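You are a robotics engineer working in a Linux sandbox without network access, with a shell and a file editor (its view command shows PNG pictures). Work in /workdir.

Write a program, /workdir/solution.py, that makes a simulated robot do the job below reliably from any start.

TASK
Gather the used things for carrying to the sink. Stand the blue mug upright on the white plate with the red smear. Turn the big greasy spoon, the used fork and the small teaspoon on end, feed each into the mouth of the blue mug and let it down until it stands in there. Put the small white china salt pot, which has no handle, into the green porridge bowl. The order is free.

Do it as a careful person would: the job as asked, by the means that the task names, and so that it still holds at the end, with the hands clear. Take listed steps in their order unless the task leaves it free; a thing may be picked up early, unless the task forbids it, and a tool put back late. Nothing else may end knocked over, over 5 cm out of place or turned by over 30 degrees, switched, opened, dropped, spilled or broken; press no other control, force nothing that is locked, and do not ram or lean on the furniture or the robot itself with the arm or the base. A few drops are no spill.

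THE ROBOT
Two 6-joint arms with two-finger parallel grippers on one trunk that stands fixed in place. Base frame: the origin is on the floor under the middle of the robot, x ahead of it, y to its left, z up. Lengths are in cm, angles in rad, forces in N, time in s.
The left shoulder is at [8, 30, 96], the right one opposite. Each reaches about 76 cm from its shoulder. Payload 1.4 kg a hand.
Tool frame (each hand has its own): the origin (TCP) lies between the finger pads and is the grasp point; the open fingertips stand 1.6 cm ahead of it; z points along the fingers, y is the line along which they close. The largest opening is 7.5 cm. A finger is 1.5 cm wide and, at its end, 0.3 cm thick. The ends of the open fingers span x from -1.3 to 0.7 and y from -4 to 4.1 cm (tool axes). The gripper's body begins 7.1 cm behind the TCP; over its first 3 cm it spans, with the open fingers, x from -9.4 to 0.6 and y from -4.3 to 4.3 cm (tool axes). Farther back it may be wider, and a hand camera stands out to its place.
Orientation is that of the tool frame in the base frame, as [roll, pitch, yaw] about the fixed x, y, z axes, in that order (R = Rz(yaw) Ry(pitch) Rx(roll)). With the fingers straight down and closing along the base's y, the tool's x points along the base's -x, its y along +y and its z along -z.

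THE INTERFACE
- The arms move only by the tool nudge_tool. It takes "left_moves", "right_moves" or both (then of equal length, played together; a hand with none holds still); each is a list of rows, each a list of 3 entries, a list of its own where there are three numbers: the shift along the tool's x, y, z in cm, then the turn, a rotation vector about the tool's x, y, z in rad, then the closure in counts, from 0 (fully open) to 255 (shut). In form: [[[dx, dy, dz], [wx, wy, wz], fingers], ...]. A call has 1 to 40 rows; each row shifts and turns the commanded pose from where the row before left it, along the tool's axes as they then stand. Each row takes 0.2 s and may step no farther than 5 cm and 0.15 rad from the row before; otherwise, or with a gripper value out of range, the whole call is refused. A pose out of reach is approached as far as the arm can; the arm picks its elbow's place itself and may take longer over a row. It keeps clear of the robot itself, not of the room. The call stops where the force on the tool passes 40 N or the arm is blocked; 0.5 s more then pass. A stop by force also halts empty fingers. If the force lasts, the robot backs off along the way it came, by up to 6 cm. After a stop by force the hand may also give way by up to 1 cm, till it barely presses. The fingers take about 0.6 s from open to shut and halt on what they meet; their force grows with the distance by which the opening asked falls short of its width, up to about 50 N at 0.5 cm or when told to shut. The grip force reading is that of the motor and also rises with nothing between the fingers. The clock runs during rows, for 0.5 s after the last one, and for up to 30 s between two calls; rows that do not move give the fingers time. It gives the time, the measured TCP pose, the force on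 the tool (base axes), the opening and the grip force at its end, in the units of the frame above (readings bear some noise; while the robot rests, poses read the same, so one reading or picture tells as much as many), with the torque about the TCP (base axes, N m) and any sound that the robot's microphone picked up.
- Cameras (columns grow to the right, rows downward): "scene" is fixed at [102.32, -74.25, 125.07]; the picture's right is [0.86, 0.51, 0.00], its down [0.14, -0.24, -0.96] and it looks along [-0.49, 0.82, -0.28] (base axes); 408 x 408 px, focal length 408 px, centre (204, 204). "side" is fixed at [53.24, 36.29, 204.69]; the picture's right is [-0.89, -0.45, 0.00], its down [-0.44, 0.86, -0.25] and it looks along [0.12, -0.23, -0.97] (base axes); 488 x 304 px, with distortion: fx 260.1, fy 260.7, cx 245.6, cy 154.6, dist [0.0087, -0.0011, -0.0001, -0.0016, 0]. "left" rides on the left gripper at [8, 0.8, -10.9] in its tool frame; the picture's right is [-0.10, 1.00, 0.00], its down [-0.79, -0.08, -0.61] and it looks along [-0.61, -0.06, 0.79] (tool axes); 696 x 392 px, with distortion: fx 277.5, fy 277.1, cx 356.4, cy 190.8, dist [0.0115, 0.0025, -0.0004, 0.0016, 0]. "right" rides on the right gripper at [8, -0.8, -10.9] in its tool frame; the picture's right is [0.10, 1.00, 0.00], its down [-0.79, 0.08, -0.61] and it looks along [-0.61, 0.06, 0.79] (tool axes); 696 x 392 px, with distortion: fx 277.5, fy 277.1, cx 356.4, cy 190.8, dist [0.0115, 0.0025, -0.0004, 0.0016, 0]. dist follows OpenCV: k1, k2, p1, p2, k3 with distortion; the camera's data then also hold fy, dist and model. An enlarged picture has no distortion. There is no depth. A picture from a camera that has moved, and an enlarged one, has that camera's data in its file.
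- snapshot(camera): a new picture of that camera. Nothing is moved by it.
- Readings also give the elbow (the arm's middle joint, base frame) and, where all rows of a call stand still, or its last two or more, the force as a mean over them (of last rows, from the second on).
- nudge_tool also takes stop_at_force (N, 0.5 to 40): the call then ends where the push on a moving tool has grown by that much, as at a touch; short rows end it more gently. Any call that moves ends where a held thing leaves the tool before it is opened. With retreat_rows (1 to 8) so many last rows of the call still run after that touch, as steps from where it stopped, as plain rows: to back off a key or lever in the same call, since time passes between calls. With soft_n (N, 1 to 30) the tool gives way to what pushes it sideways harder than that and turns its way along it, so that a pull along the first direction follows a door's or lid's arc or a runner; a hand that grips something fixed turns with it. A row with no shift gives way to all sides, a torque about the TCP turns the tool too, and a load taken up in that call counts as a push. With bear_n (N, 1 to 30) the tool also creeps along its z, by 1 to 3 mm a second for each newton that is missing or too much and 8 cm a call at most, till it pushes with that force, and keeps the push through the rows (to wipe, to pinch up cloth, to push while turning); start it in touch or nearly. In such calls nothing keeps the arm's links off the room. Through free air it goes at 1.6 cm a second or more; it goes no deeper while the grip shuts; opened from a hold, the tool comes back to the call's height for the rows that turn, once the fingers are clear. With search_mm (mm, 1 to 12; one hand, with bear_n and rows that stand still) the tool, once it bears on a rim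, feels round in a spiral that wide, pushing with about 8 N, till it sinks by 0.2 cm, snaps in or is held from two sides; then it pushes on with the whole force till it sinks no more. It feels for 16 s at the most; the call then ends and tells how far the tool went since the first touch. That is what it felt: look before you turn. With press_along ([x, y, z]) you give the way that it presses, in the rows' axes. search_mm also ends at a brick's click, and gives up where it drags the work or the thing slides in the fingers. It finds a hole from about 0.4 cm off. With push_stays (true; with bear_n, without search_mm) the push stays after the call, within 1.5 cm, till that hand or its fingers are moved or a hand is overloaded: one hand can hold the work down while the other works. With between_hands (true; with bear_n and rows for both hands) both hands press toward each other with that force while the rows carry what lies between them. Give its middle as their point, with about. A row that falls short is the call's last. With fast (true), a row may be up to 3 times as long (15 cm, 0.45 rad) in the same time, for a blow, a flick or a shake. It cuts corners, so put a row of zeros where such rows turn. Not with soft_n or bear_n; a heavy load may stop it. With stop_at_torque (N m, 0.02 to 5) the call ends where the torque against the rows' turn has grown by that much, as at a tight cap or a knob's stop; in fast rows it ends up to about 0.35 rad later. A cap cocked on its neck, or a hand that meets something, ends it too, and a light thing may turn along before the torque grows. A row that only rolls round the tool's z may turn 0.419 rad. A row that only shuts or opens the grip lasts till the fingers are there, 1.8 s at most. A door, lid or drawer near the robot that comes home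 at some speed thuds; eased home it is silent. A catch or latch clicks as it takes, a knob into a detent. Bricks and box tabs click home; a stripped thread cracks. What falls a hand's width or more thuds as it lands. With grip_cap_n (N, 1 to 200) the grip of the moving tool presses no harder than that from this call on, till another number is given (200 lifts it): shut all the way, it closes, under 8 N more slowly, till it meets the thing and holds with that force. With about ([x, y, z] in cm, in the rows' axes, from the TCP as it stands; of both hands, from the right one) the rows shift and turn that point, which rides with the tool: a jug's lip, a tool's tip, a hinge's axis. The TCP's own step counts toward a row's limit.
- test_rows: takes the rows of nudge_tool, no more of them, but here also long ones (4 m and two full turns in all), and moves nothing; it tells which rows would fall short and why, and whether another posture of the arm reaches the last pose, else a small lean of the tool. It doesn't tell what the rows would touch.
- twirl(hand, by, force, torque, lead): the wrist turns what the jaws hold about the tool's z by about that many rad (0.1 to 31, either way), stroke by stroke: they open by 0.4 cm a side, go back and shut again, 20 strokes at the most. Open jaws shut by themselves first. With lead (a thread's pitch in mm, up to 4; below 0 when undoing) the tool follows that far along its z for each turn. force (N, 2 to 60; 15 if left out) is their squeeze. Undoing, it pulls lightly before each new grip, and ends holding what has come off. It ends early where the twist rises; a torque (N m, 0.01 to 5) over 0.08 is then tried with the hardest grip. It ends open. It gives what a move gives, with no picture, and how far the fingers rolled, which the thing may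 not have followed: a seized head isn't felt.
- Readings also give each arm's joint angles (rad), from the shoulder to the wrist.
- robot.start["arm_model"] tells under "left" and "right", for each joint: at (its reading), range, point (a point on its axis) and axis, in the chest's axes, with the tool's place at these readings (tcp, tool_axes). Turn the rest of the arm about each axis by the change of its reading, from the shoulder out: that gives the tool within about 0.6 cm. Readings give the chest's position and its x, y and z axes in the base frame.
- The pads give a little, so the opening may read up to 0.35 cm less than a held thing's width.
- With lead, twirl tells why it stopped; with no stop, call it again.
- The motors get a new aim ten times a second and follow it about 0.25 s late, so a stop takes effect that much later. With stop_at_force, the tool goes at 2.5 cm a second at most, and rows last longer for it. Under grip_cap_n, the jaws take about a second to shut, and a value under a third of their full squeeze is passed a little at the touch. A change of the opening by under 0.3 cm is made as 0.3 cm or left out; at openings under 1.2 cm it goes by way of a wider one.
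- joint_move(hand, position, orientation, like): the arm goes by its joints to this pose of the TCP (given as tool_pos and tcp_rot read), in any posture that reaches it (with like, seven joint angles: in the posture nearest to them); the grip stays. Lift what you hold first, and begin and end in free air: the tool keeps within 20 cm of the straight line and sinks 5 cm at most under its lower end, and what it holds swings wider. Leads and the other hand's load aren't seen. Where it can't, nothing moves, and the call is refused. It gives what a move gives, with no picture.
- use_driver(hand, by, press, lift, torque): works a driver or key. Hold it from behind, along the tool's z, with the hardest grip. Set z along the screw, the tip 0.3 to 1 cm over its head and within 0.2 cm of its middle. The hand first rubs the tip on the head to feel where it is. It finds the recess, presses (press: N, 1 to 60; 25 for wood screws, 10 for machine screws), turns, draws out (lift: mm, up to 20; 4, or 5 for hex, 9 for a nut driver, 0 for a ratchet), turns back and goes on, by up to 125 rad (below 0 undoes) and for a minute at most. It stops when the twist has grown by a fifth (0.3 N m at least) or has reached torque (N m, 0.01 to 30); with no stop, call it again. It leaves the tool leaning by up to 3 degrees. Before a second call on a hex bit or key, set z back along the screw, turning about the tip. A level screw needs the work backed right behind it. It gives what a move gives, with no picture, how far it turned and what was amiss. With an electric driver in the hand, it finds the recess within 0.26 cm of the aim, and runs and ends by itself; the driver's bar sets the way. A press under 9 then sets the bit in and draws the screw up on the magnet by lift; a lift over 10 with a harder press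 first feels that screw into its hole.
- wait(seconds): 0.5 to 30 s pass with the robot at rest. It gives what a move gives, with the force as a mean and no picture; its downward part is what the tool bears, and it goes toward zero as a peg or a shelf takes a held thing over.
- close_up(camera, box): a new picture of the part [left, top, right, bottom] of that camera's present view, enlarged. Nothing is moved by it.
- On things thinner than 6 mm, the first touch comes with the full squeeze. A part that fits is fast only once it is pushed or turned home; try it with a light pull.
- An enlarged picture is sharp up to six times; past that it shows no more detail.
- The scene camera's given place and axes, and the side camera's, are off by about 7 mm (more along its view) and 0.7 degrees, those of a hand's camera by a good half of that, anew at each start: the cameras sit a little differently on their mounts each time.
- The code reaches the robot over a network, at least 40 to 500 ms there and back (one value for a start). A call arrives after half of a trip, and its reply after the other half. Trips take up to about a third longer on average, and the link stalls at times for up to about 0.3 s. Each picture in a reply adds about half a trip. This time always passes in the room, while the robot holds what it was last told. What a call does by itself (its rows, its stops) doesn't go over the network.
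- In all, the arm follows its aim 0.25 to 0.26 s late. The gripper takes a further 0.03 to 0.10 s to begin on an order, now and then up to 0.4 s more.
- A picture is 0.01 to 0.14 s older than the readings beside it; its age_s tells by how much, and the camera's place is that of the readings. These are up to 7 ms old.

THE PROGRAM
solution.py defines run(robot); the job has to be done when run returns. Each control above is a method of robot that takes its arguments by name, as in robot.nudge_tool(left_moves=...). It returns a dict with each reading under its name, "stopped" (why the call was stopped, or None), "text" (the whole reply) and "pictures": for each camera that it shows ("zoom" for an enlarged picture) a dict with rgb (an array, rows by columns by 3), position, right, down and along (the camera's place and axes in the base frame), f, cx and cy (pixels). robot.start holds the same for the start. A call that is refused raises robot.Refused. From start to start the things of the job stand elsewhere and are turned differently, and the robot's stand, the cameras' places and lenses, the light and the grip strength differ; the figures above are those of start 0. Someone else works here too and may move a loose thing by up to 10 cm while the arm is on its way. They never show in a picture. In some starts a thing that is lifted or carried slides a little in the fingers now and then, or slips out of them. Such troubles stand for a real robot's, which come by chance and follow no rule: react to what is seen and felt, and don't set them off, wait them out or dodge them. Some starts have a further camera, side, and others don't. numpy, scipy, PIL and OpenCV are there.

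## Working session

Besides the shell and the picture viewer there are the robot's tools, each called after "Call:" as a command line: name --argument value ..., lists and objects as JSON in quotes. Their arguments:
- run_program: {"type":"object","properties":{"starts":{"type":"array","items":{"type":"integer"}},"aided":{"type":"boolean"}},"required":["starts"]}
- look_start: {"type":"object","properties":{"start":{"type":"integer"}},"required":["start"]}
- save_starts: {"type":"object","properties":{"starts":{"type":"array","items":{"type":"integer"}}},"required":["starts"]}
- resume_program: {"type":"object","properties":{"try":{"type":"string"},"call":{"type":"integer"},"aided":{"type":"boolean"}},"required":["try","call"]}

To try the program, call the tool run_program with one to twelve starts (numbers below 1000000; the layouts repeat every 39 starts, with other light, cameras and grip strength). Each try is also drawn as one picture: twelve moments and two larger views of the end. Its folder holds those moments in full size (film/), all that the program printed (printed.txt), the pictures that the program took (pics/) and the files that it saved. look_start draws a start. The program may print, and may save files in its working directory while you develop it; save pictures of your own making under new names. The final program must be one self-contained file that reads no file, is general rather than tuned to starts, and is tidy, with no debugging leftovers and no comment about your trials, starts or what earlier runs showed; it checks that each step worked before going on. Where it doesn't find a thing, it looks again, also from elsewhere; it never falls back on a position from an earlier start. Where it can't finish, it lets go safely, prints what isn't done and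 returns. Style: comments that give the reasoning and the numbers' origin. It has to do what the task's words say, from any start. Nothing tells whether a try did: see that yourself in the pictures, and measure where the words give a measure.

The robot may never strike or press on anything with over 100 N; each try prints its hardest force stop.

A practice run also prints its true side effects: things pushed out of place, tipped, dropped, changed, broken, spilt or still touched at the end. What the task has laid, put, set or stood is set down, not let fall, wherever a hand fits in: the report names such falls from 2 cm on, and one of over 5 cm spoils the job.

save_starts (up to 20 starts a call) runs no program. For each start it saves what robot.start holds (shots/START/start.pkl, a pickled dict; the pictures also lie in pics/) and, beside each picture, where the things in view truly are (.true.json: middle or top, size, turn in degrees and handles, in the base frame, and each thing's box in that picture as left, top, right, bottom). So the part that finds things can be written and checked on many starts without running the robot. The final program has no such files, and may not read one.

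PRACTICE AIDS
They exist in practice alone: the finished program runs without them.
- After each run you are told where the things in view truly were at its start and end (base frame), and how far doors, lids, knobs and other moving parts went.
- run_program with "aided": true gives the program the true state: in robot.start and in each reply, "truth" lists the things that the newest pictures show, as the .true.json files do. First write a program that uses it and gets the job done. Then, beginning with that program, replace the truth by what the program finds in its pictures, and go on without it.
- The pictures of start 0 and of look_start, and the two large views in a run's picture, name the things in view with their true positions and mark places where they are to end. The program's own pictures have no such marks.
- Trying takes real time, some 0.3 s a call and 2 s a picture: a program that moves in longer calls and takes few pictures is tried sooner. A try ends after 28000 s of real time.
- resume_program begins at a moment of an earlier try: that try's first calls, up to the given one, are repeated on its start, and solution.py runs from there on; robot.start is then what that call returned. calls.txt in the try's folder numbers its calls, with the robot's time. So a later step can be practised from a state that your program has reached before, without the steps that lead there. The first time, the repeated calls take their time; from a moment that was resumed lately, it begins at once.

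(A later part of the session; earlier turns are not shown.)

```bash
cd /workdir; cat parts/50_plan.py parts/60_world.py
```

```text
# --------------------------------------------------------------------------------------------
# Room to move
# --------------------------------------------------------------------------------------------

class Room:
    """What one arm has to keep clear of.

    That is the worktop up to `floor`, the known things, the robot, and everything outside
    the polygon `bounds`, where tall things may stand that have not been looked at.
    """

    def __init__(self, bounds, things, balls, floor=COUNTER):
        self.walls = ConvexHull(bounds).equations
        self.things = [(thing, pose.inv()) for thing, pose in things.items()]
        self.balls, self.floor = balls, floor

    def clearance(self, balls, tips=0):
        """The least room around some balls. The first `tips` of them may touch the worktop."""
        centres = balls[..., :3]
        room = centres[..., 2] - self.floor
        room[..., :tips] = np.inf
        room = np.minimum(room, -(centres[..., :2] @ self.walls[:, :2].T + self.walls[:, 2]).max(-1)
                          + balls[..., 3])
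        for thing, back in self.things:
            local = back(centres)
            near = norm(local) < thing.size + 12
            room[near] = np.minimum(room[near], thing.distance(local[near]))
        return (np.minimum(room, ball_distance(centres, self.balls)) - balls[..., 3]).min(-1)


def barrier(x):
    """A cost that is small for ample x, 1 at x = 1, and 8 where nothing is left."""
    return np.where(x > 0.25, 1 / np.maximum(x, 0.25), 8 - 16 * x)


def optimise(cost, size, guess=None):
    """Minimises a function on the unit cube: random points, then ever closer kin of the best.

    A guess is kept if it is nearly as good, so that a plan does not change without need.
    """
    points = RANDOM.random((3000 * size, size))
    costs = cost(points)
    for width in np.geomspace(0.2, 0.02, max(6, size)):
        best = np.argsort(costs)[:40]
        changes = width * RANDOM.normal(size=(800, size)) * (RANDOM.random((800, size)) < 0.5)
        fresh = np.clip(points[RANDOM.choice(best, 800)] + changes, 0, 1)
        points, costs = np.vstack([points[best], fresh]), np.r_[costs[best], cost(fresh)]
    if guess is not None and cost(guess[None])[0] < costs.min() + 1:
        return cost(guess[None])[0], guess
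    return costs.min(), points[costs.argmin()]


def find_path(start, goal, spread, room_at, margin=2.0):
    """A short polyline between two states along which all clearances stay above the margin.

    States are scaled so that a unit is about a centimetre. Random states near the straight
    line make a graph, and only the links of its shortest route are ever tested. Close to an
    end at which a clearance is less than the margin, that much is enough.
    """
    ends = np.array([start, goal])
    end_room = np.minimum(room_at(ends), margin) - 0.25

    def free(states):
        needed = end_room + 0.15 * norm(states[:, None] - ends)[..., None]
        return (room_at(states) >= np.minimum(needed.min(1), margin)).all(1)

    if free(subdivide(ends, 1.0)).all():
        return ends
    for width in (0.4, 1.0, 2.0):
        share = np.clip(RANDOM.uniform(-0.3, 1.3, (700, 1)), 0, 1)
        nodes = start + share * (goal - start) + width * spread * RANDOM.normal(
            size=(700, len(start))) * RANDOM.uniform(0.2, 1, (700, 1))
        nodes = np.vstack([ends, nodes[free(nodes)][:70]])
        costs, tested = norm(nodes[:, None] - nodes) + 4, set()
        for _ in range(400):
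            before = dijkstra(costs, indices=0, return_predecessors=True)[1]
            if before[1] < 0:
                break
            route = [1]
            while route[0] != 0:
                route.insert(0, before[route[0]])
            for i, j in zip(route, route[1:]):
                if (i, j) not in tested and not free(subdivide(nodes[[i, j]], 1.0)).all():
                    costs[i, j] = costs[j, i] = 0
                    break
                tested.add((i, j))
            else:
                return nodes[route]
    raise Setback("there is no free way")


# --------------------------------------------------------------------------------------------
# The workplace: getting about in it, and looking around
# --------------------------------------------------------------------------------------------

# About how far the hand moves for a radian of each joint.
JOINT_LEVER = np.array([45.0, 45, 35, 24, 18, 12])
# Folded up over its base and turned outward, an arm is out of the way and out of the pictures.
PARKED = np.array([-0.6, -0.55, 1.75, 1.3, np.pi / 2, 0])
TALLEST = COUNTER + 9.5  # The mugs are the tallest things near the worktop's front.
SURE, CLEAR = 0.24, 0.37  # A thing that is there scores 0.3 to 0.7 on its outline, a chance fit 0.1 to 0.2.
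HOMES = {POT: BOWL, MUG: PLATE, FORK: MUG, SPOON: MUG, TEASPOON: MUG}


class Workplace:
    def __init__(self, robot):
        self.link = Link(robot)
        self.arms = [Arm(self.link, name) for name in ("left", "right")]
        self.cameras = [FixedCamera(name, picture) for name, picture in robot.start["pictures"].items()
                        if name in ("scene", "side")]
        self.poses = {}  # Where each thing was last seen, unless it is in a hand or in the mug.
        self.missing = set(VESSELS + CUTLERY)  # Things that have to be searched for.
        self.in_mug = {}  # The poses of cutlery that stands in the mug, relative to it.
        self.fruitless = dict.fromkeys(VESSELS + CUTLERY, 0)  # How often each was searched for in vain.
        self.extent = []  # Points around the places where things of the job were found.
        self.stone = self.worktop = None  # Spots of bare worktop, and the polygon around them.
        places = vec(*grid(np.arange(0.0, 95), np.arange(-105.0, 105)), COUNTER)
        self.places = places[self.reach(places) < 82]

    def partner(self, arm):
        return self.arms[arm is self.arms[0]]

    def reach(self, points):
        return np.minimum(*[norm((points - arm.base)[..., :2]) for arm in self.arms])

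    def off_stone(self, points):
        """How far points lie outside the part of the worktop that has been seen."""
        return (points[..., :2] @ self.worktop[:, :2].T + self.worktop[:, 2]).max(-1)

    def ground(self, points):
        """The height of what lies under some points: the worktop, or the plate."""
        apart = norm((points - self.poses.get(PLATE, Pose()).p)[..., :2])
        return COUNTER + np.interp(apart, [6.5, PLATE.lip], [PLATE.floor, PLATE.height]) * (apart < PLATE.lip + 0.3)

    # ---- moving

    def room(self, arm, without=None, floor=COUNTER, near=50, partner_at=None, berth=4):
        """The room for an arm: `near` around the arms' bases, and as far as the things of the job."""
        partner = self.partner(arm)
        bounds = [each.base + circle(near, 0, 16) for each in self.arms] + self.extent
        # The trunk: a mast between the shoulders, and the bench that they stand on.
        balls = [vec(-4, 0, np.arange(90, 150, 5), 6), vec(*grid([-2, 8], np.arange(-35, 36, 7)), 84, 8),
                 vec(*arm.base[:2], [92, 97], 6)]
        # Balls miss the corners of the housings, so the other arm gets a wide berth.
        balls += [partner.balls(q, partner.gap) + [0, 0, 0, berth] for q in partner_at or [partner.joints]]
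        if partner.load:
            balls.append(carry_balls(partner.pose * partner.grasp, partner.load.balls))
        if MUG in self.poses:
            for thing, pose in self.in_mug.items():
                handle = carry_balls(pose, thing.balls)
                balls.append(carry_balls(self.poses[MUG], handle[handle[:, 2] > MUG.height]))
        things = {thing: pose for thing, pose in self.poses.items() if thing is not without}
        return Room(np.vstack(bounds)[:, :2], things, np.vstack(balls), floor)

    @staticmethod
    def hand_room(arm, room, q, gap, tips=0):
        """Clearance of an arm at some joint angles, from the room and from itself."""
        balls = arm.balls(q, gap)
        hand, upper_arm = balls[..., :-LINK_COUNT, None, :], balls[..., None, -3:, :]
        apart = norm((hand - upper_arm)[..., :3]) - (hand + upper_arm)[..., 3]
        return np.minimum(room.clearance(balls[..., :-3, :], tips), apart.min((-1, -2)))

    def sheaf_room(self, balls):
        """Clearance from the funnel over the mug in which handles may lean, as they roll about in it.

        They rise up to 17.5 cm over the mug's foot, at up to 35 degrees. A knock on one topples the mug.
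        """
        if not self.in_mug or MUG not in self.poses:
            return np.full(balls.shape[:-2], 100.0)
        centres = self.poses[MUG].inv()(balls[..., :3])
        out, up = norm(centres[..., :2]), centres[..., 2]
        beside = np.minimum(0.82 * (out - MUG.radius) - 0.57 * (up - MUG.height), 20)
        return (np.maximum(np.maximum(beside, out - 9), up - 17.5) - balls[..., 3]).min(-1)

    def room_at(self, arm, room, q):
        """Clearances of an arm: from the room, from the handles in the mug, and that of its load."""
        load = room.clearance(carry_balls(arm.fk(q) * arm.grasp, arm.load.balls)) if arm.load else 100
        return vec(self.hand_room(arm, room, q, arm.gap), self.sheaf_room(arm.balls(q, arm.gap)), load)

    def travel(self, arm, goal, room=None):
        """Goes to some joint angles, around whatever is in the way."""
        room = room or self.room(arm)

        def room_at(states):
            q = states / JOINT_LEVER
            limit = np.minimum(q - JOINT_LOW, JOINT_HIGH - q).min(-1)
            return np.c_[self.room_at(arm, room, q), 4 + 100 * limit]

        path = find_path(arm.joints * JOINT_LEVER, goal * JOINT_LEVER, np.full(6, 14.0), room_at)
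        arm.follow(path[1:] / JOINT_LEVER)

    def carry(self, arm, goal):
        """Takes the load to a pose. China that is upright goes by a way on which it stays so."""
        room, start = self.room(arm), arm.pose * arm.grasp
        if arm.load in CUTLERY or start.toppled:
            return self.travel(arm, arm.ik(goal * arm.grasp.inv())[0])

        def solve(states):  # The load's place, and its turn at a lever of 15 cm.
            turned = Pose(states[:, :3], Rotation.from_rotvec(states[:, 3:] / 15).as_matrix() @ start.R)
            return arm.ik(turned * arm.grasp.inv())

        def room_at(states):
            q, margin = solve(states)
            return np.c_[self.room_at(arm, room, q), 3 + 100 * margin]

        path = find_path(np.r_[start.p, 0, 0, 0], np.r_[goal.p, 15 * (goal * start.inv()).turn()],
                         np.array([10, 10, 5, 0, 0, 4]), room_at, 3.0)  # A load sags as the arm stretches.
        arm.follow(solve(subdivide(path, 0.5))[0], 2.5)

    def rising(self, arm, q):
        """The way on which the shoulder raises the hand till it is above all things. It never lacks reach."""
        way = q - np.linspace(0, 0.5, 26)[:, None] * [0, 1, 0, 0, 0, 0]
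        hand = arm.balls(way, arm.gap)[:, :-LINK_COUNT]
        clear = ((hand[..., 2] - hand[..., 3]).min(1) > TALLEST + 1) & (self.sheaf_room(hand) > 2)
        return way[:1 + np.append(clear, True).argmax()]

    def rise(self, arm):
        way = self.rising(arm, arm.joints)
        if len(way) > 1:
            arm.follow(way, 2.0)

    def withdraw(self, arm):
        self.rise(arm)
        self.park(arm)

    def park(self, arm):
        if np.abs(arm.joints - PARKED).max() > 0.05:
            self.travel(arm, PARKED, self.room(arm, floor=TALLEST, near=54))

    # ---- looking

    def take(self, source, box=None):
        """A new view, enlarged if a box is given, with the robot masked out of it."""
        if box is None:
            picture = self.link.call("snapshot", camera=source.name)["pictures"][source.name]
        else:
            picture = self.link.call("close_up", camera=source.name, box=box)["pictures"]["zoom"]
        view = View(source, picture)
        view.vessels = {thing: pose for thing, pose in self.poses.items()
                        if thing in VESSELS and thing not in self.missing}
        view.vessels.update({arm.load: arm.pose * arm.grasp for arm in self.arms if arm.load in VESSELS})
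        for arm in self.arms:
            if arm is not source:
                view.hide_balls(arm.balls(arm.joints, arm.gap))
                continue
            for side in (1, -1):
                finger = np.array([[0.6, 0, 1.9], [-1.3, 0, 1.9], [0.6, 0.5, 1.9], [1.3, 2.5, -4.0],
                                   [1.3, 2.5, -6.2], [-6, 0, -4], [-9, 0, -6], [-9, 2, -6]])
                view.hide_hull(arm.pose((finger + [0, arm.gap / 2, 0]) * [1, side, 1]), 8)
            view.hide_hull(arm.pose(vec(*grid([0.9, -9], [-4.8, 4.8], [-5.3, -8.5]))), 8)
        return view

    def zoom(self, source, points):
        """An enlarged view of some points, at 20 pixels to the cm or less; None if none show."""
        view = source.preview()
        uv, size = view.project(points), np.array(view.rgb.shape[1::-1])
        inside = ((uv > 0) & (uv < size)).all(1)
        if inside.mean() < 0.15:
            return None
        low, high = uv[inside].min(0) - 3, uv[inside].max(0) + 3
        share = max(((high - low) / size).max(), view.scale(points[inside].mean(0)) / 20, 1 / 6)
        if share > 0.8:
            return self.take(source)
        middle = np.clip((low + high) / 2, share * size / 2, size - share * size / 2)
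        return self.take(source, np.r_[middle - share * size / 2, middle + share * size / 2].round().astype(int).tolist())

    def glance(self, points, worker=None):
        """Views of some points and 3 cm around them, from all cameras as they stand."""
        around = np.vstack([points + way for way in circle(3.0, 0, 4)])
        views = [view for source in self.cameras + self.arms if (view := self.zoom(source, around))]
        for view in views:
            if view.source is worker:  # It is fixed to the jaws, whatever errors the arm has.
                view.doubt = 0.15
        return views

    def tiles(self, camera, area):
        """Up to six enlarged views that cover an area of the worktop at 9 pixels to the cm."""
        view, views = camera.preview(), []
        size = np.array(view.rgb.shape[1::-1])
        area = area[view.sees(area)]
        uv, left = view.project(area), np.ones(len(area), bool)
        halves = size / 2 / np.clip(9 / view.scale(area), 1, 6)[:, None]
        middles = np.clip(uv, halves, size - halves)
        covers = (np.abs(uv - middles[:, None]) < 0.96 * halves[:, None]).all(-1)
        while len(views) < 6 and left.sum() > 0.04 * len(area):
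            k = (covers & left).sum(1).argmax()
            left &= ~covers[k]
            box = np.r_[middles[k] - halves[k], middles[k] + halves[k]]
            views.append(self.take(camera, box.round().astype(int).tolist()))
        return views

    def viewpoints(self, arm, room, points, steepest, farthest):
        """Random postures that are clear, and how well the hand's camera sees each point from each."""

        def covers(eyes, points):
            local = eyes.inv()(points)
            across, down = np.moveaxis(local[..., :2] / np.maximum(local[..., 2:], 1e-3), -1, 0)
            # The picture is free above the fingertips, and lower down to the sides of the hand.
            free = (np.abs(across) < 1.1) & (down > -0.62) & (down < np.maximum(np.abs(across) - 0.5, -0.2))
            steep = (eyes.p[:, 2:] - points[:, 2]) / norm(local)
            return free * (norm(local) < farthest) * np.clip((steep - steepest) / 0.15 + 0.5, 0, 1)

        q = RANDOM.uniform([-1.3, -0.7, 0.5, -0.2, 0.7, -2.0], [1.3, 1.1, 2.4, 1.48, 2.45, 2.0], (60000, 6))
        tools = arm.fk(q)
        above = (tools.p[:, 2] > room.floor + 3) & (tools.p[:, 2] < 130)
        q, eyes = q[above], tools[above] * arm.mount
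        promise = covers(eyes, RANDOM.choice(points, 24)).mean(1) * RANDOM.uniform(0.3, 1, len(q))
        q = np.vstack([arm.joints, q[np.argsort(-promise)[:1500]]])
        q = q[self.room_at(arm, room, q).min(1) > 3]
        return q, covers(arm.fk(q) * arm.mount, points)

    def sweep(self, arm, area, unseen, least, most):
        """Views of an area from one hand, each the one that shows most that is still unseen."""
        room = self.room(arm, floor=TALLEST + 1.5, near=54)
        q, covers = self.viewpoints(arm, room, area, 0.65, 45)
        chosen, views = [], []
        while len(chosen) < min(most, len(q)):
            gains = covers @ (unseen + 0.05)
            # Unlike postures are what tells one joint's error from another's.
            for k in chosen:
                gains *= np.minimum(norm((q - q[k])[:, 3:]), 1.0)
            new = (covers[gains.argmax()] * unseen).mean()
            if gains.max() == 0 or (len(chosen) >= least and new < 0.025):
                break
            chosen.append(gains.argmax())
            unseen *= 1 - 0.8 * covers[chosen[-1]]
        while chosen:
            k = min(chosen, key=lambda k: norm((q[k] - arm.joints) * JOINT_LEVER))
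            chosen.remove(k)
            self.travel(arm, q[k], room)
            views.append(self.take(arm))
        self.park(arm)
        return views

    def watch(self, worker, postures, points):
        """Aims the idle hand's camera at some points, keeping clear of where the worker will go."""
        arm = self.partner(worker)
        postures = [(1 - share) * worker.joints + share * postures[0] for share in (0, 0.3, 0.6)] + postures
        q, covers = self.viewpoints(arm, self.room(arm, floor=TALLEST + 3, partner_at=postures), points, 0.15, 70)
        if len(q) == 0:
            return self.travel(arm, PARKED)
        eyes = (arm.fk(q) * arm.mount).p
        # Lines of sight to a few of the points, all but their ends, have to be free.
        aims = points[np.linspace(0, len(points) - 1, 5).astype(int)]
        lines = eyes[:, None, None] + np.linspace(0.3, 0.88, 10)[:, None] * (aims - eyes[:, None])[:, :, None]
        room = self.room(arm, near=90, partner_at=postures[-1:], berth=0)
        free = (room.clearance(np.pad(lines, [(0, 0)] * 3 + [(0, 1)])) > 0.5).mean(1)
        # A view at right angles to the scene camera's tells what that one cannot.
        ways = np.vstack([self.cameras[0].preview().pose.p, eyes]) - points.mean(0)
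        ways /= norm(ways)[:, None]
        stretch = norm((arm.fk(q).p - arm.base)[:, :2])
        merit = (covers.mean(1) * free * (1.3 - 0.5 * (ways[1:] @ ways[0]) ** 2 + 0.3 * ways[1:, 2])
                 - np.maximum(stretch - 25, 0) / 80 - norm((q - arm.joints) * JOINT_LEVER) / 400)
        self.travel(arm, q[merit.argmax()])

    def fit_mount(self, arm, views):
        """Finds where the camera sits from the fingers, which stay put while the room blurs away."""
        mean = View(arm, self.link.robot.start["pictures"][arm.name])
        mean.pose = arm.given_mount
        mean.fields = {0: np.mean([edge_field(view.rgb) for view in views], 0)}
        fits = [fit_outline(Fingers(), Pose(), [mean], [1.0, 1.0, 2.0, 0, 0, 0], Pose(R=mean.pose.R), 0.02)
                for _ in range(4)]
        arm.mount = max(fits, key=lambda fit: fit[1])[0].inv() * arm.given_mount

    def survey(self):
        """Lifts the hands, looks the worktop over, calibrates and finds the things."""
        for arm in self.arms:
            # The hands may begin beside the worktop and below it: first straight up.
            # They lean back on the way, as the wrist cannot point straight down up there.
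            tool = arm.pose
            if tool.p[2] < TALLEST + 3:
                arm.glide(Pose(vec(*tool.p[:2], TALLEST + 4), tool.R @ rot(1, -0.3)), speed=3.5)
            self.park(arm)
        for camera in self.cameras:
            camera.overview = self.take(camera)
        # The plate lies amid the other things. Without it, all in reach is searched.
        plate, score = find_vessel(PLATE, [camera.overview for camera in self.cameras], self.places)
        area = self.places[(self.places[:, :2] % 3 == 0).all(1)]
        area = area[(self.reach(area) > 22) & (self.reach(area) < 76)]
        if score > 0.05:
            area = area[norm(area - plate.p) < 50]
            area = area[(area - plate.p)[:, :2] @ plate.p[:2] > -25 * norm(plate.p[:2])]
        groups = [self.tiles(camera, area) for camera in self.cameras]
        unseen = (self.reach(area) < 62) * 1.0
        for arm in self.arms:
            views = self.sweep(arm, area, unseen, 6, 10)
            if views:
                self.fit_mount(arm, views)
            groups += [[view] for view in views]
        self.stone = calibrate([group for group in groups if group])
        self.worktop = ConvexHull(self.stone[:, :2]).equations
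        self.search(VESSELS + CUTLERY, sum(groups, []), plate.p, 200, fallen=False)

    def search(self, things, views, centre, radius, fallen):
        """Finds missing things in some views, within a radius of a point."""

        def allowed(points):
            return (self.off_stone(points) < 7) & (norm((points - centre)[..., :2]) < radius)

        def note(thing, pose, score):
            if score > (SURE if thing in VESSELS else CLEAR):
                self.poses[thing] = pose
                self.missing.discard(thing)
                self.extent.append(pose.p + circle(20 if thing is PLATE else thing.size + 3, 0, 8))
                for view in views if thing in VESSELS else ():
                    view.vessels[thing] = pose

        for thing in [thing for thing in things if thing in VESSELS]:
            places = self.places[allowed(self.places)]
            for other, pose in self.known().items():
                apart = norm((places - pose.p)[:, :2])
                if other is HOMES.get(thing) or (fallen and other is PLATE and thing in HOMES):
                    places[apart < other.radius, 2] = pose.p[2] + other.floor
                elif other in VESSELS and HOMES.get(other) is not thing:
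                    places = places[apart > other.radius + 2]
            if len(places):
                note(thing, *find_vessel(thing, views, places, fallen))
        pieces, cells = [thing for thing in things if thing in CUTLERY], allowed(MAP) & (self.reach(MAP) < 76)
        if pieces and cells.any():
            for thing, fit in find_cutlery(pieces, views, cells, self.known(), self.ground if fallen else None).items():
                note(thing, *fit)

    def known(self):
        return {thing: pose for thing, pose in self.poses.items() if thing not in self.missing}

    def seek(self, thing):
        """Looks for a missing thing from new places: as far as it may have been moved, then all over."""
        free = [arm for arm in self.arms if not arm.load]
        for arm in free:
            self.withdraw(arm)
        for radius, most in ((12, 2), (24, 4), (200, 8))[0 if thing in self.poses else 2:]:
            centre = self.poses.get(thing, Pose()).p
            area = self.places[(self.places[:, :2] % 3 == 0).all(1)]
            area = area[(self.off_stone(area) < 7) & (norm((area - centre)[:, :2]) < radius + thing.size)]
            views, unseen = sum([self.tiles(camera, area) for camera in self.cameras], []), np.ones(len(area))
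            for arm in free if len(area) else ():
                views += self.sweep(arm, area, unseen, 1, most)
            self.search([thing], views, centre, radius, fallen=True)
            if radius > 12 and thing in self.missing and thing in CUTLERY and MUG in self.known():
                mug = self.poses[MUG]
                if norm((centre - mug.p)[:2]) < 8:  # It left the hand over the mug, and lies nowhere around.
                    views = [view for view in views if view.sees(mug(MUG.hull)).mean() > 0.8]
                    self.find_in_mug(thing, bearing(mug.p), views)
            if thing not in self.missing:
                return
        self.fruitless[thing] += 1
        raise Setback(f"the {thing.name} cannot be found")

    def find_in_mug(self, thing, way, views, before=()):
        """Notes a missing piece as being in the mug if a handle shows there that did not before.

        `way` is the bearing toward which it should lean.
        """
        mug, handle = self.poses[MUG], thing.edges[thing.edges[:, 0, 0] < thing.size - MUG.height]

        def loss(u):
            poses = mug * thing.stood(u, way - mug.yaw)
            now, then = (sum((view.support(handle, poses, 0.15) * view.sees(poses(handle[:, 0]))).mean(-1)
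                             for view in group) for group in (views, before))
            return np.zeros(len(u)) + (then - now) / max(len(views), 1)

        cost, u = optimise(loss, 5)
        if -cost > (SURE + CLEAR) / 2:
            self.in_mug[thing] = thing.stood(u[None], way - mug.yaw)[0]
            self.missing.discard(thing)
            del self.poses[thing]

    def confirm(self, thing, views):
        """Checks that a thing is still about where it was. Gives its pose as the working hand has it.

        Its height is left a little free, as the hand may be higher or lower than it is thought.
        """
        old = self.poses[thing]
        if thing in VESSELS:
            pose, score = track(thing, old, views, [1.5, 1.5, 0.4, 0, 0, 0.2 * old.toppled], thing.level_frame(old))
            pose = turn_to_handle(thing, pose, views)
        else:
            askew = old.tilt > 0.02
            pose, score = track(thing, old, views, [1, 1, 0.4, 0.15 * askew, 0.05 * askew, 0.08])
        if score < SURE:
            self.missing.add(thing)
            raise Setback(f"the {thing.name} is not where it was")
        self.poses[thing] = Pose(vec(*pose.p[:2], old.p[2]), pose.R)
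        self.missing.discard(thing)
        return pose
```

```bash
cd /workdir; cat parts/70_holds.py parts/80_job.py
```

```text
# --------------------------------------------------------------------------------------------
# Ways to hold the things
#
# `tools` maps points of the unit cube to tool poses and their costs; `heading` is the way the
# hand comes, as a bearing in the thing's frame. The jaws come at `opening`, and have the thing
# if they halt within `widths`. `slack` is how far it may have shifted and turned in them, in
# the tool's axes.
# --------------------------------------------------------------------------------------------

class Hold:
    @staticmethod
    def seats(thing, grasp, gap):
        """The frame in which the thing may have slipped, and the likely ways for it to sit."""
        return Pose(), [grasp]

    @classmethod
    def spare(cls, tools, distance):
        """The room between the open hand and whatever a function gives the distance from."""
        balls = carry_balls(tools, hand_balls(cls.opening))
        return (distance(balls[..., :3]) - balls[..., 3]).min(-1)


class RimHold(Hold):
    """The mug is wider than the jaws open, so they pinch its wall, to the left or the right."""

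    opening, widths, lift = 3.2, (0.15, 1.9), 3.8
    slack = [0.8, 0.5, 0.8, 0.15, 0.2, 0.15]

    @staticmethod
    def tools(thing, pose, heading, ground, u):
        yaw, tilt, side = heading + span(u[:, 0], -1.3, 1.3), span(u[:, 1], 0.3, 1.22), np.sign(u[:, 2] - 0.5)
        # The flat inner pad spans a chord of 3.9 cm. The flatter the hand, the less deep it dips.
        front, slope = 1.9 - 1.45 * tilt, np.tan(tilt + 0.095)
        depth = np.minimum(2.3, (3.9 - front) / slope)
        corner = vec((depth * slope - front) / 2, 3.4 * side, thing.height - depth)
        tools = pose * Pose(R=rot(2, yaw)) * placed(pointing(0, tilt), [0.47, 0, 1.57], corner)
        from_handle = np.abs(wrap(yaw + side * np.pi / 2))
        return tools, (np.maximum(tilt - 0.6, 0) / 0.5) ** 2 + barrier((from_handle - 0.7) / 0.15)

    @staticmethod
    def way_out(tools, poses):
        return 4.0 * poses.R[..., 2]


class EarHold(Hold):
    """A pinch on the mug's handle: enough to draw a far mug nearer."""

    opening, widths, lift = 3.2, (0.4, 2.7), 0.5

    @classmethod
    def tools(cls, thing, pose, heading, ground, u):
        k = (u[:, 0] * 5.99).astype(int) + 1  # The handle's upper half.
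        R = pointing(heading + span(u[:, 1], -0.9, 0.9), span(u[:, 2], 0.6, 1.55))
        tools = placed(R @ rot(2, span(u[:, 3], -1.6, 1.6)), [-0.3, 0, 0.5], thing.bar[k])
        askew = (tools.R[..., 1] * (thing.bar[k + 1] - thing.bar[k - 1])).sum(-1) / 2
        return pose * tools, (askew / 0.3) ** 2 + barrier(cls.spare(tools, thing.distance) / 0.3)

    @staticmethod
    def way_out(tools, poses):
        return -4.0 * tools.R[..., 2]


class FlankHold(EarHold):
    """For a far mug with its handle turned away. The open fingertips meet its wall 1 cm short
    of its middle. They go 0.4 cm farther, to be sure of that: nearer, they would squeeze it out."""

    opening, widths, lift = FULL_GAP, (5.3, 7.7), 1.2

    @classmethod
    def tools(cls, thing, pose, heading, ground, u):
        tools = placed(pointing(0, span(u[:, 1], 0.9, 1.4)), [-0.2, 0, 1.68], vec(-0.6, 0, span(u[:, 2], 5, 8.4)))
        tools = Pose(R=rot(2, heading + span(u[:, 0], -0.6, 0.6))) * tools
        spare = cls.spare(tools, lambda points: ball_distance(points, thing.balls[-len(thing.bar):]))
        return pose * tools, 3 * u[:, 2] ** 2 + barrier(spare / 0.5)


class BellyHold(Hold):
    """The pot just fits between the jaws, with 0.2 cm a side to spare at its belly.

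    The lower they take it, the farther it can slide before it is lost; the higher, the flatter
    the hand can lie, and the farther it reaches. It is too round for a turn to show or matter.
    """

    opening, widths, lift = FULL_GAP, (4.8, 7.35), 3.0
    slack = [1.0, 0.3, 1.0, 0.02, 0.1, 0.02]

    @staticmethod
    def tools(thing, pose, heading, ground, u):
        yaw, tilt, height = heading + span(u[:, 0], -1.3, 1.3), span(u[:, 1], 0, 1.4), span(u[:, 2], 4.9, 6.8)
        R = pointing(0, tilt) @ rot(2, np.pi * (pose.toppled & (u[:, 3] > 0.5)))  # It may lie either way round.
        tools = pose * Pose(R=rot(2, yaw)) * placed(R, [-0.1, 0, 0.9], vec(0, 0, height))
        return tools, 1.5 * u[:, 2] ** 2 + 0.2 * tilt

    @staticmethod
    def way_out(tools, poses):
        return 2.0 * UP - 4.0 * tools.R[..., 2]


class HandleHold(Hold):
    """Cutlery is taken across its handle, with the fingertips down on what it lies on."""

    opening, widths, lift = 2.8, (0.1, 1.8), 4.0
    slack = [1.6, 0.3, 0.6, 0.15, 0.3, 0.06]
    TIPS = np.array([[x, y, z] for x, z in ((0.47, 1.57), (-0.2, 1.68), (-0.9, 1.23)) for y in (-1.5, 1.5)])

    @classmethod
    def tools(cls, thing, pose, heading, ground, u):
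        point = pose(thing.point(span(u[:, :1], -0.75, 0.1) * thing.size))[:, 0]
        pitch, roll = span(u[:, 1], -0.9, 0.9), span(u[:, 2], -0.5, 0.5)
        R = rot(2, pose.yaw) @ rot(0, roll) @ pointing(np.pi * (u[:, 3] > 0.5), pitch)
        floor = ground(point[:, None] + R[:, None, :, 1] * [[-1.8], [0], [1.8]]).max(-1)
        # The handle comes to lie between the pads, as far above their ends as above the floor.
        height, lowest = point[:, 2] - floor, (R[:, 2] @ cls.TIPS.T).min(-1)
        tools = placed(R, vec(-0.2, 0, (height + lowest + 0.2 * R[:, 2, 0]) / R[:, 2, 2]), point)
        # Jaws that lean sideways must still reach below the handle with the higher finger.
        bite = np.minimum(height, 1.7) - 1.5 * np.abs(np.sin(roll))
        cost = barrier(bite / 0.25) + (pitch / 0.9) ** 2 + np.maximum(height - 2.5, 0) ** 2
        # From a roll of about 0.3 rad on, they tip the handle over. And the head is too wide for them.
        head = thing.balls[thing.balls[:, 0] > 0.35 * thing.size][::3]
        cost += (roll / 0.22) ** 2 + barrier(cls.spare(pose.inv() * tools, lambda at: ball_distance(at, head)) / 0.3)
        # Over the plate the plan stops short, and touch does the rest.
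        return tools.shifted(np.outer(floor > COUNTER, 0.9 * UP)), cost + 0.7 * (floor > COUNTER)

    @staticmethod
    def way_out(tools, poses):
        return 1.5 * UP - 3.0 * tools.R[..., 2]

    @staticmethod
    def seats(thing, grasp, gap):
        """A gap as small as the handle's thickness means that it has tipped over, either way."""
        x = grasp.inv()(np.array([[-0.3, 0, 0.8]]))[0, 0]
        rise = (thing.point(x + 1) - thing.point(x - 1))[2] / 2
        grip = Pose(thing.point(x), rot(1, -np.arctan(rise)))
        held = grasp * grip
        frame = Pose(held.p * [1, 0, 1], rot(1, -np.arctan2(held.R[2, 0], held.R[0, 0])))
        if gap > thing.THICKNESS + 0.05:
            return frame, [grasp.shifted(frame.p - held.p)]
        return frame, [frame * Pose(R=rot(0, way * np.pi / 2)) * grip.inv() for way in (1, -1)]


HOLDS = {MUG: RimHold, POT: BellyHold, TEASPOON: HandleHold, FORK: HandleHold, SPOON: HandleHold}


# --------------------------------------------------------------------------------------------
# Planning the grasps
# --------------------------------------------------------------------------------------------

WORKABLE = 9.0  # Plans that cost more than this have a joint or a clearance at its limit.


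class Planner(Workplace):
    """A plan is a point of the unit cube. Its stops are the places that the hand passes:
    each has tool poses, an opening, and the thing's poses if that needs room too."""

    def strain(self, arm, thing, cost, stops, home_stops=()):
        """Adds the cost of joints near their limits and of tight room to that of some plans.

        Room is costly to test, so that only the likelier plans are. Only at a thing's home may
        the hand go among the handles in the mug, where it slowly feels its way.
        """
        room, wary = self.room(arm, without=thing, partner_at=[PARKED]), len(stops) * (thing is not MUG)
        stops = [*stops, *home_stops]
        solved = [arm.ik(tools) for tools, _, _ in stops]
        cost = cost + barrier(np.min([margin for _, margin in solved], 0) / 0.04)
        likely = np.argsort(cost + 2 * RANDOM.random(len(cost)))[:250]
        hand, load = np.full((2, len(likely)), np.inf)
        for k, ((q, _), (_, gap, poses)) in enumerate(zip(solved, stops)):
            hand = np.minimum(hand, self.hand_room(arm, room, q[likely], gap, TIP_COUNT))
            if k < wary:
                hand = np.minimum(hand, self.sheaf_room(arm.balls(q[likely], gap)))
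            if poses is not None:
                load = np.minimum(load, room.clearance(carry_balls(poses[likely], thing.balls), len(thing.balls)))
        total = cost + 1000
        total[likely] = cost[likely] + barrier(hand / 0.5) + barrier(load / 0.4)
        return total

    def picking(self, arm, thing, hold, pose, u):
        """Tool poses for taking a thing up, their costs, and the stops on the way."""
        # The hand comes from the arm's side, or from above if the thing lies on its side.
        coming = np.where(np.asarray(pose.toppled)[..., None], -UP, pose.p - arm.base)
        tools, cost = hold.tools(thing, pose, bearing((coming[..., None, :] @ pose.R)[..., 0, :]), self.ground, u)
        if thing in VESSELS:  # Jaws that are not level would dig in beside a toppled thing.
            cost = cost + pose.toppled * (tools.R[:, 2, 1] / 0.2) ** 2
        ways = (0, hold.way_out(tools, pose), hold.lift * UP)
        return tools, cost, [(tools.shifted(way), hold.opening, None) for way in ways]

    @staticmethod
    def lowering(hold, grasps, goals, ways):
        """The stops on the way to some goals, and on the way out."""
        tools = goals * grasps.inv()
        stops = [(tools.shifted(way), hold.opening, None) for way in (0, hold.way_out(tools, goals))]
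        return stops + [(tools.shifted(way), hold.widths[0] + 1, goals.shifted(way)) for way in ways]

    def homing(self, thing, hold, grasps, u):
        """Poses for a thing in its home and 3 cm over its rim, their costs, and the stops on the way."""
        home = HOMES[thing]
        floor, rise = self.poses[home].p + home.floor * UP, (home.height - home.floor + 3) * UP
        off = vec(*span(u[:, :2], -1, 1).T, 0)
        if thing in VESSELS:
            # Leaning a little, or off the middle, brings a far home within reach. The bowl's
            # bottom is flat for 0.9 cm around the pot's foot, and then rises by one in two.
            room, slope, lean = (1.5, 0, 0.08) if thing is MUG else (2.5, 0.5, 0.26)
            leans, off = Pose.of(vec(0, 0, 0, *span(u[:, 2:4], -lean, lean).T, 0)), room * off
            raised = 0.8 * thing.radius * np.sin(leans.tilt) + slope * np.maximum(norm(off) - 0.9, 0)
            goals = (leans * standing([0, 0], 0, span(u[:, 4], -4, 4))).shifted(floor + off + vec(0, 0, raised))
            cost = (norm(off) / 1.6) ** 2 + (leans.tilt / lean) ** 2
            ways = [UP + share * (rise - UP + 0.8 * off) for share in (0, 0.4, 0.7, 1)]
        else:
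            # Head down, or its weight would lever a long piece out over the rim. All lean away
            # from the robot, and each stands nearer than the last, so that they nest.
            swerve, lean = span(u[:, 2], -1.0, 1.0), span(u[:, 3], 0.1, 0.45)
            away = rot(2, bearing(floor) + swerve)
            foot = off * [1.2, 1.5, 0] - [0.3 + 0.9 * len(self.in_mug), 0, 0]
            goals = placed(away @ rot(1, lean + np.pi / 2) @ rot(0, span(u[:, 4], -4, 4)),
                           thing.point(thing.size), floor + (away @ foot[..., None])[..., 0])
            cost = swerve ** 2 + ((lean - 0.25) / 0.25) ** 2 + 0.7 * off[:, 0] ** 2
            ways = [1.6 * UP, 4 * UP, 7.5 * UP, rise]
        return goals, goals.shifted(ways[-1]), cost, self.lowering(hold, grasps, goals, ways)

    def direct_cost(self, arm, thing, pose, u):
        """The cost of taking a thing up and straight to its home; a plan has nine numbers."""
        tools, pick_cost, pick_stops = self.picking(arm, thing, HOLDS[thing], pose, u[:, :4])
        home_cost, home_stops = self.homing(thing, HOLDS[thing], tools.inv() * pose, u[:, 4:])[2:]
        return self.strain(arm, thing, pick_cost + home_cost, pick_stops, home_stops)

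    def plan_grasp(self, thing):
        """Arm and tool pose that lead straight home, or else any that take the thing up, or None."""
        pose, hold, plans = self.poses[thing], HOLDS[thing], []
        for arm in self.arms:
            cost, u = optimise(lambda u: self.strain(arm, thing, *self.picking(arm, thing, hold, pose, u)[1:]), 4)
            if cost < WORKABLE:
                plans.append((cost + 6, arm, u))  # Putting down and taking anew is worth 6.
                cost, u = optimise(lambda u: self.direct_cost(arm, thing, pose, u), 9)
                plans += [(cost, arm, u[:4])] * bool(cost < WORKABLE)
        if not plans:
            return None
        _, arm, u = min(plans, key=lambda plan: plan[0])
        return arm, self.picking(arm, thing, hold, pose, u[None])[0][0]

    def plan_draw(self):
        """Arm, hold, tool pose and the slide that bring the mug within 66 cm, in easy reach."""
        pose = self.poses[MUG]

        def drawing(arm, hold, u):
            tools, cost, stops = self.picking(arm, MUG, hold, pose, u[:, :4])
            slides = rot(2, bearing(arm.base - pose.p) + span(u[:, 4], -1.2, 1.2))[..., 0] * span(u[:, 5:], 4, 14)
            cost = cost + np.maximum(norm((pose.p + slides - arm.base)[:, :2]) - 66, 0) / 2 + norm(slides) / 20
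            ways = [-share * slides for share in (0, 0.25, 0.5, 0.75)]
            stops += self.lowering(hold, tools.inv() * pose, pose.shifted(slides), ways)
            return self.strain(arm, MUG, cost, stops), tools, slides

        plans = [(*optimise(lambda u: drawing(arm, hold, u)[0], 6), arm, hold)
                 for arm in self.arms for hold in (EarHold, FlankHold)]
        cost, u, arm, hold = min(plans, key=lambda plan: plan[0])
        if cost > 1.5 * WORKABLE:
            raise Setback(f"no hand gets at the {MUG.name}")
        _, tools, slides = drawing(arm, hold, u[None])
        return arm, hold, tools[0], slides[0]

    def plan_slide(self, arm, thing, pose):
        """The shortest level move after which a thing can be lifted: it may lie under the plate's rim."""
        slides = vec(*grid(np.arange(-4, 4.1, 0.5), np.arange(-4, 4.1, 0.5)), 0)
        balls = carry_balls(pose.shifted(slides[:, None] + np.arange(1.3, 3.5, 0.5)[:, None] * UP), thing.balls)
        room = self.room(arm, near=100, partner_at=[PARKED])
        clearance = room.clearance(balls, len(thing.balls)).min(-1)
        reachable = arm.ik(arm.pose.shifted(slides))[1] > 0
        return slides[(norm(slides) + 10 * np.maximum(0.9 - clearance, 0) - 20 * reachable).argmin()]

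    def plan_homing(self, arm, guess=None):
        """Cost, plan, and the poses in and over its home, for a load as it is held."""

        def homing(u):
            goals, aboves, cost, stops = self.homing(arm.load, arm.hold, arm.grasp, u)
            return self.strain(arm, arm.load, cost, [], stops), goals, aboves

        cost, u = optimise(lambda u: homing(u)[0], 5, guess)
        _, goals, aboves = homing(u[None])
        return cost, u, goals[0], aboves[0]

    def plan_rest(self, arm):
        """A pose on bare worktop for a load, from which one of the hands can take it home."""
        thing, here = arm.load, (arm.pose * arm.grasp).p
        cells = np.ones(MAP.shape[:2], bool)
        cells[tuple(map_cell(self.stone).astype(int).T[::-1])] = False
        unknown = (ndimage.distance_transform_edt(cells) / MAP_SCALE).astype(np.float32)

        def resting(u, attitude, taker):
            rests = standing(here[:2] + span(u[:, :2], -30, 30), COUNTER, span(u[:, 2], -4, 4)) * attitude
            if not taker:  # Held askew, a thing may have to be put down askew.
                roll = np.pi if thing in CUTLERY else 0.3
                rests = rests * Pose(R=rot(1, span(u[:, 3], -0.3, 0.3)) @ rot(0, span(u[:, 4], -roll, roll)))
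            if not taker or attitude.toppled:
                rests = rests.shifted(vec(0, 0, COUNTER - rests(thing.hull)[..., 2].min(-1)))
            under = rests(thing.hull[::5])
            # Spots that were matched lie about 1.5 cm apart wherever the stone is bare.
            cost = np.maximum(sample(unknown, map_cell(under)) - 1.5, 0).mean(1) + rests.p[:, 2] - COUNTER
            cost += np.maximum(self.off_stone(under).max(1) + 2, 0) + norm(rests.p - here) / 60 + rests.tilt
            cost = self.strain(arm, thing, cost, self.lowering(arm.hold, arm.grasp, rests, (0, 4 * UP)))
            if taker:
                likely, unlikely = np.split(np.argsort(cost), [250])
                cost[likely] += self.direct_cost(taker, thing, rests[likely], u[likely, 3:])
                cost[unlikely] += 1000
            return cost, rests

        # What lay toppled may be put down as it lay, only turned to suit the hand better.
        attitudes = [Pose()] + [Pose(R=arm.taken_from.R)] * bool(arm.taken_from.toppled)
        for takers, size in ((self.arms, 12), ([None], 5)):
            plans = [(*optimise(lambda u: resting(u, attitude, taker)[0], size), attitude, taker)
                     for attitude in attitudes for taker in takers]
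            cost, u, attitude, taker = min(plans, key=lambda plan: plan[0])
            if cost < 2 * WORKABLE:
                return resting(u[None], attitude, taker)[1][0]
        raise Setback(f"there is no place to put the {thing.name} down")
```

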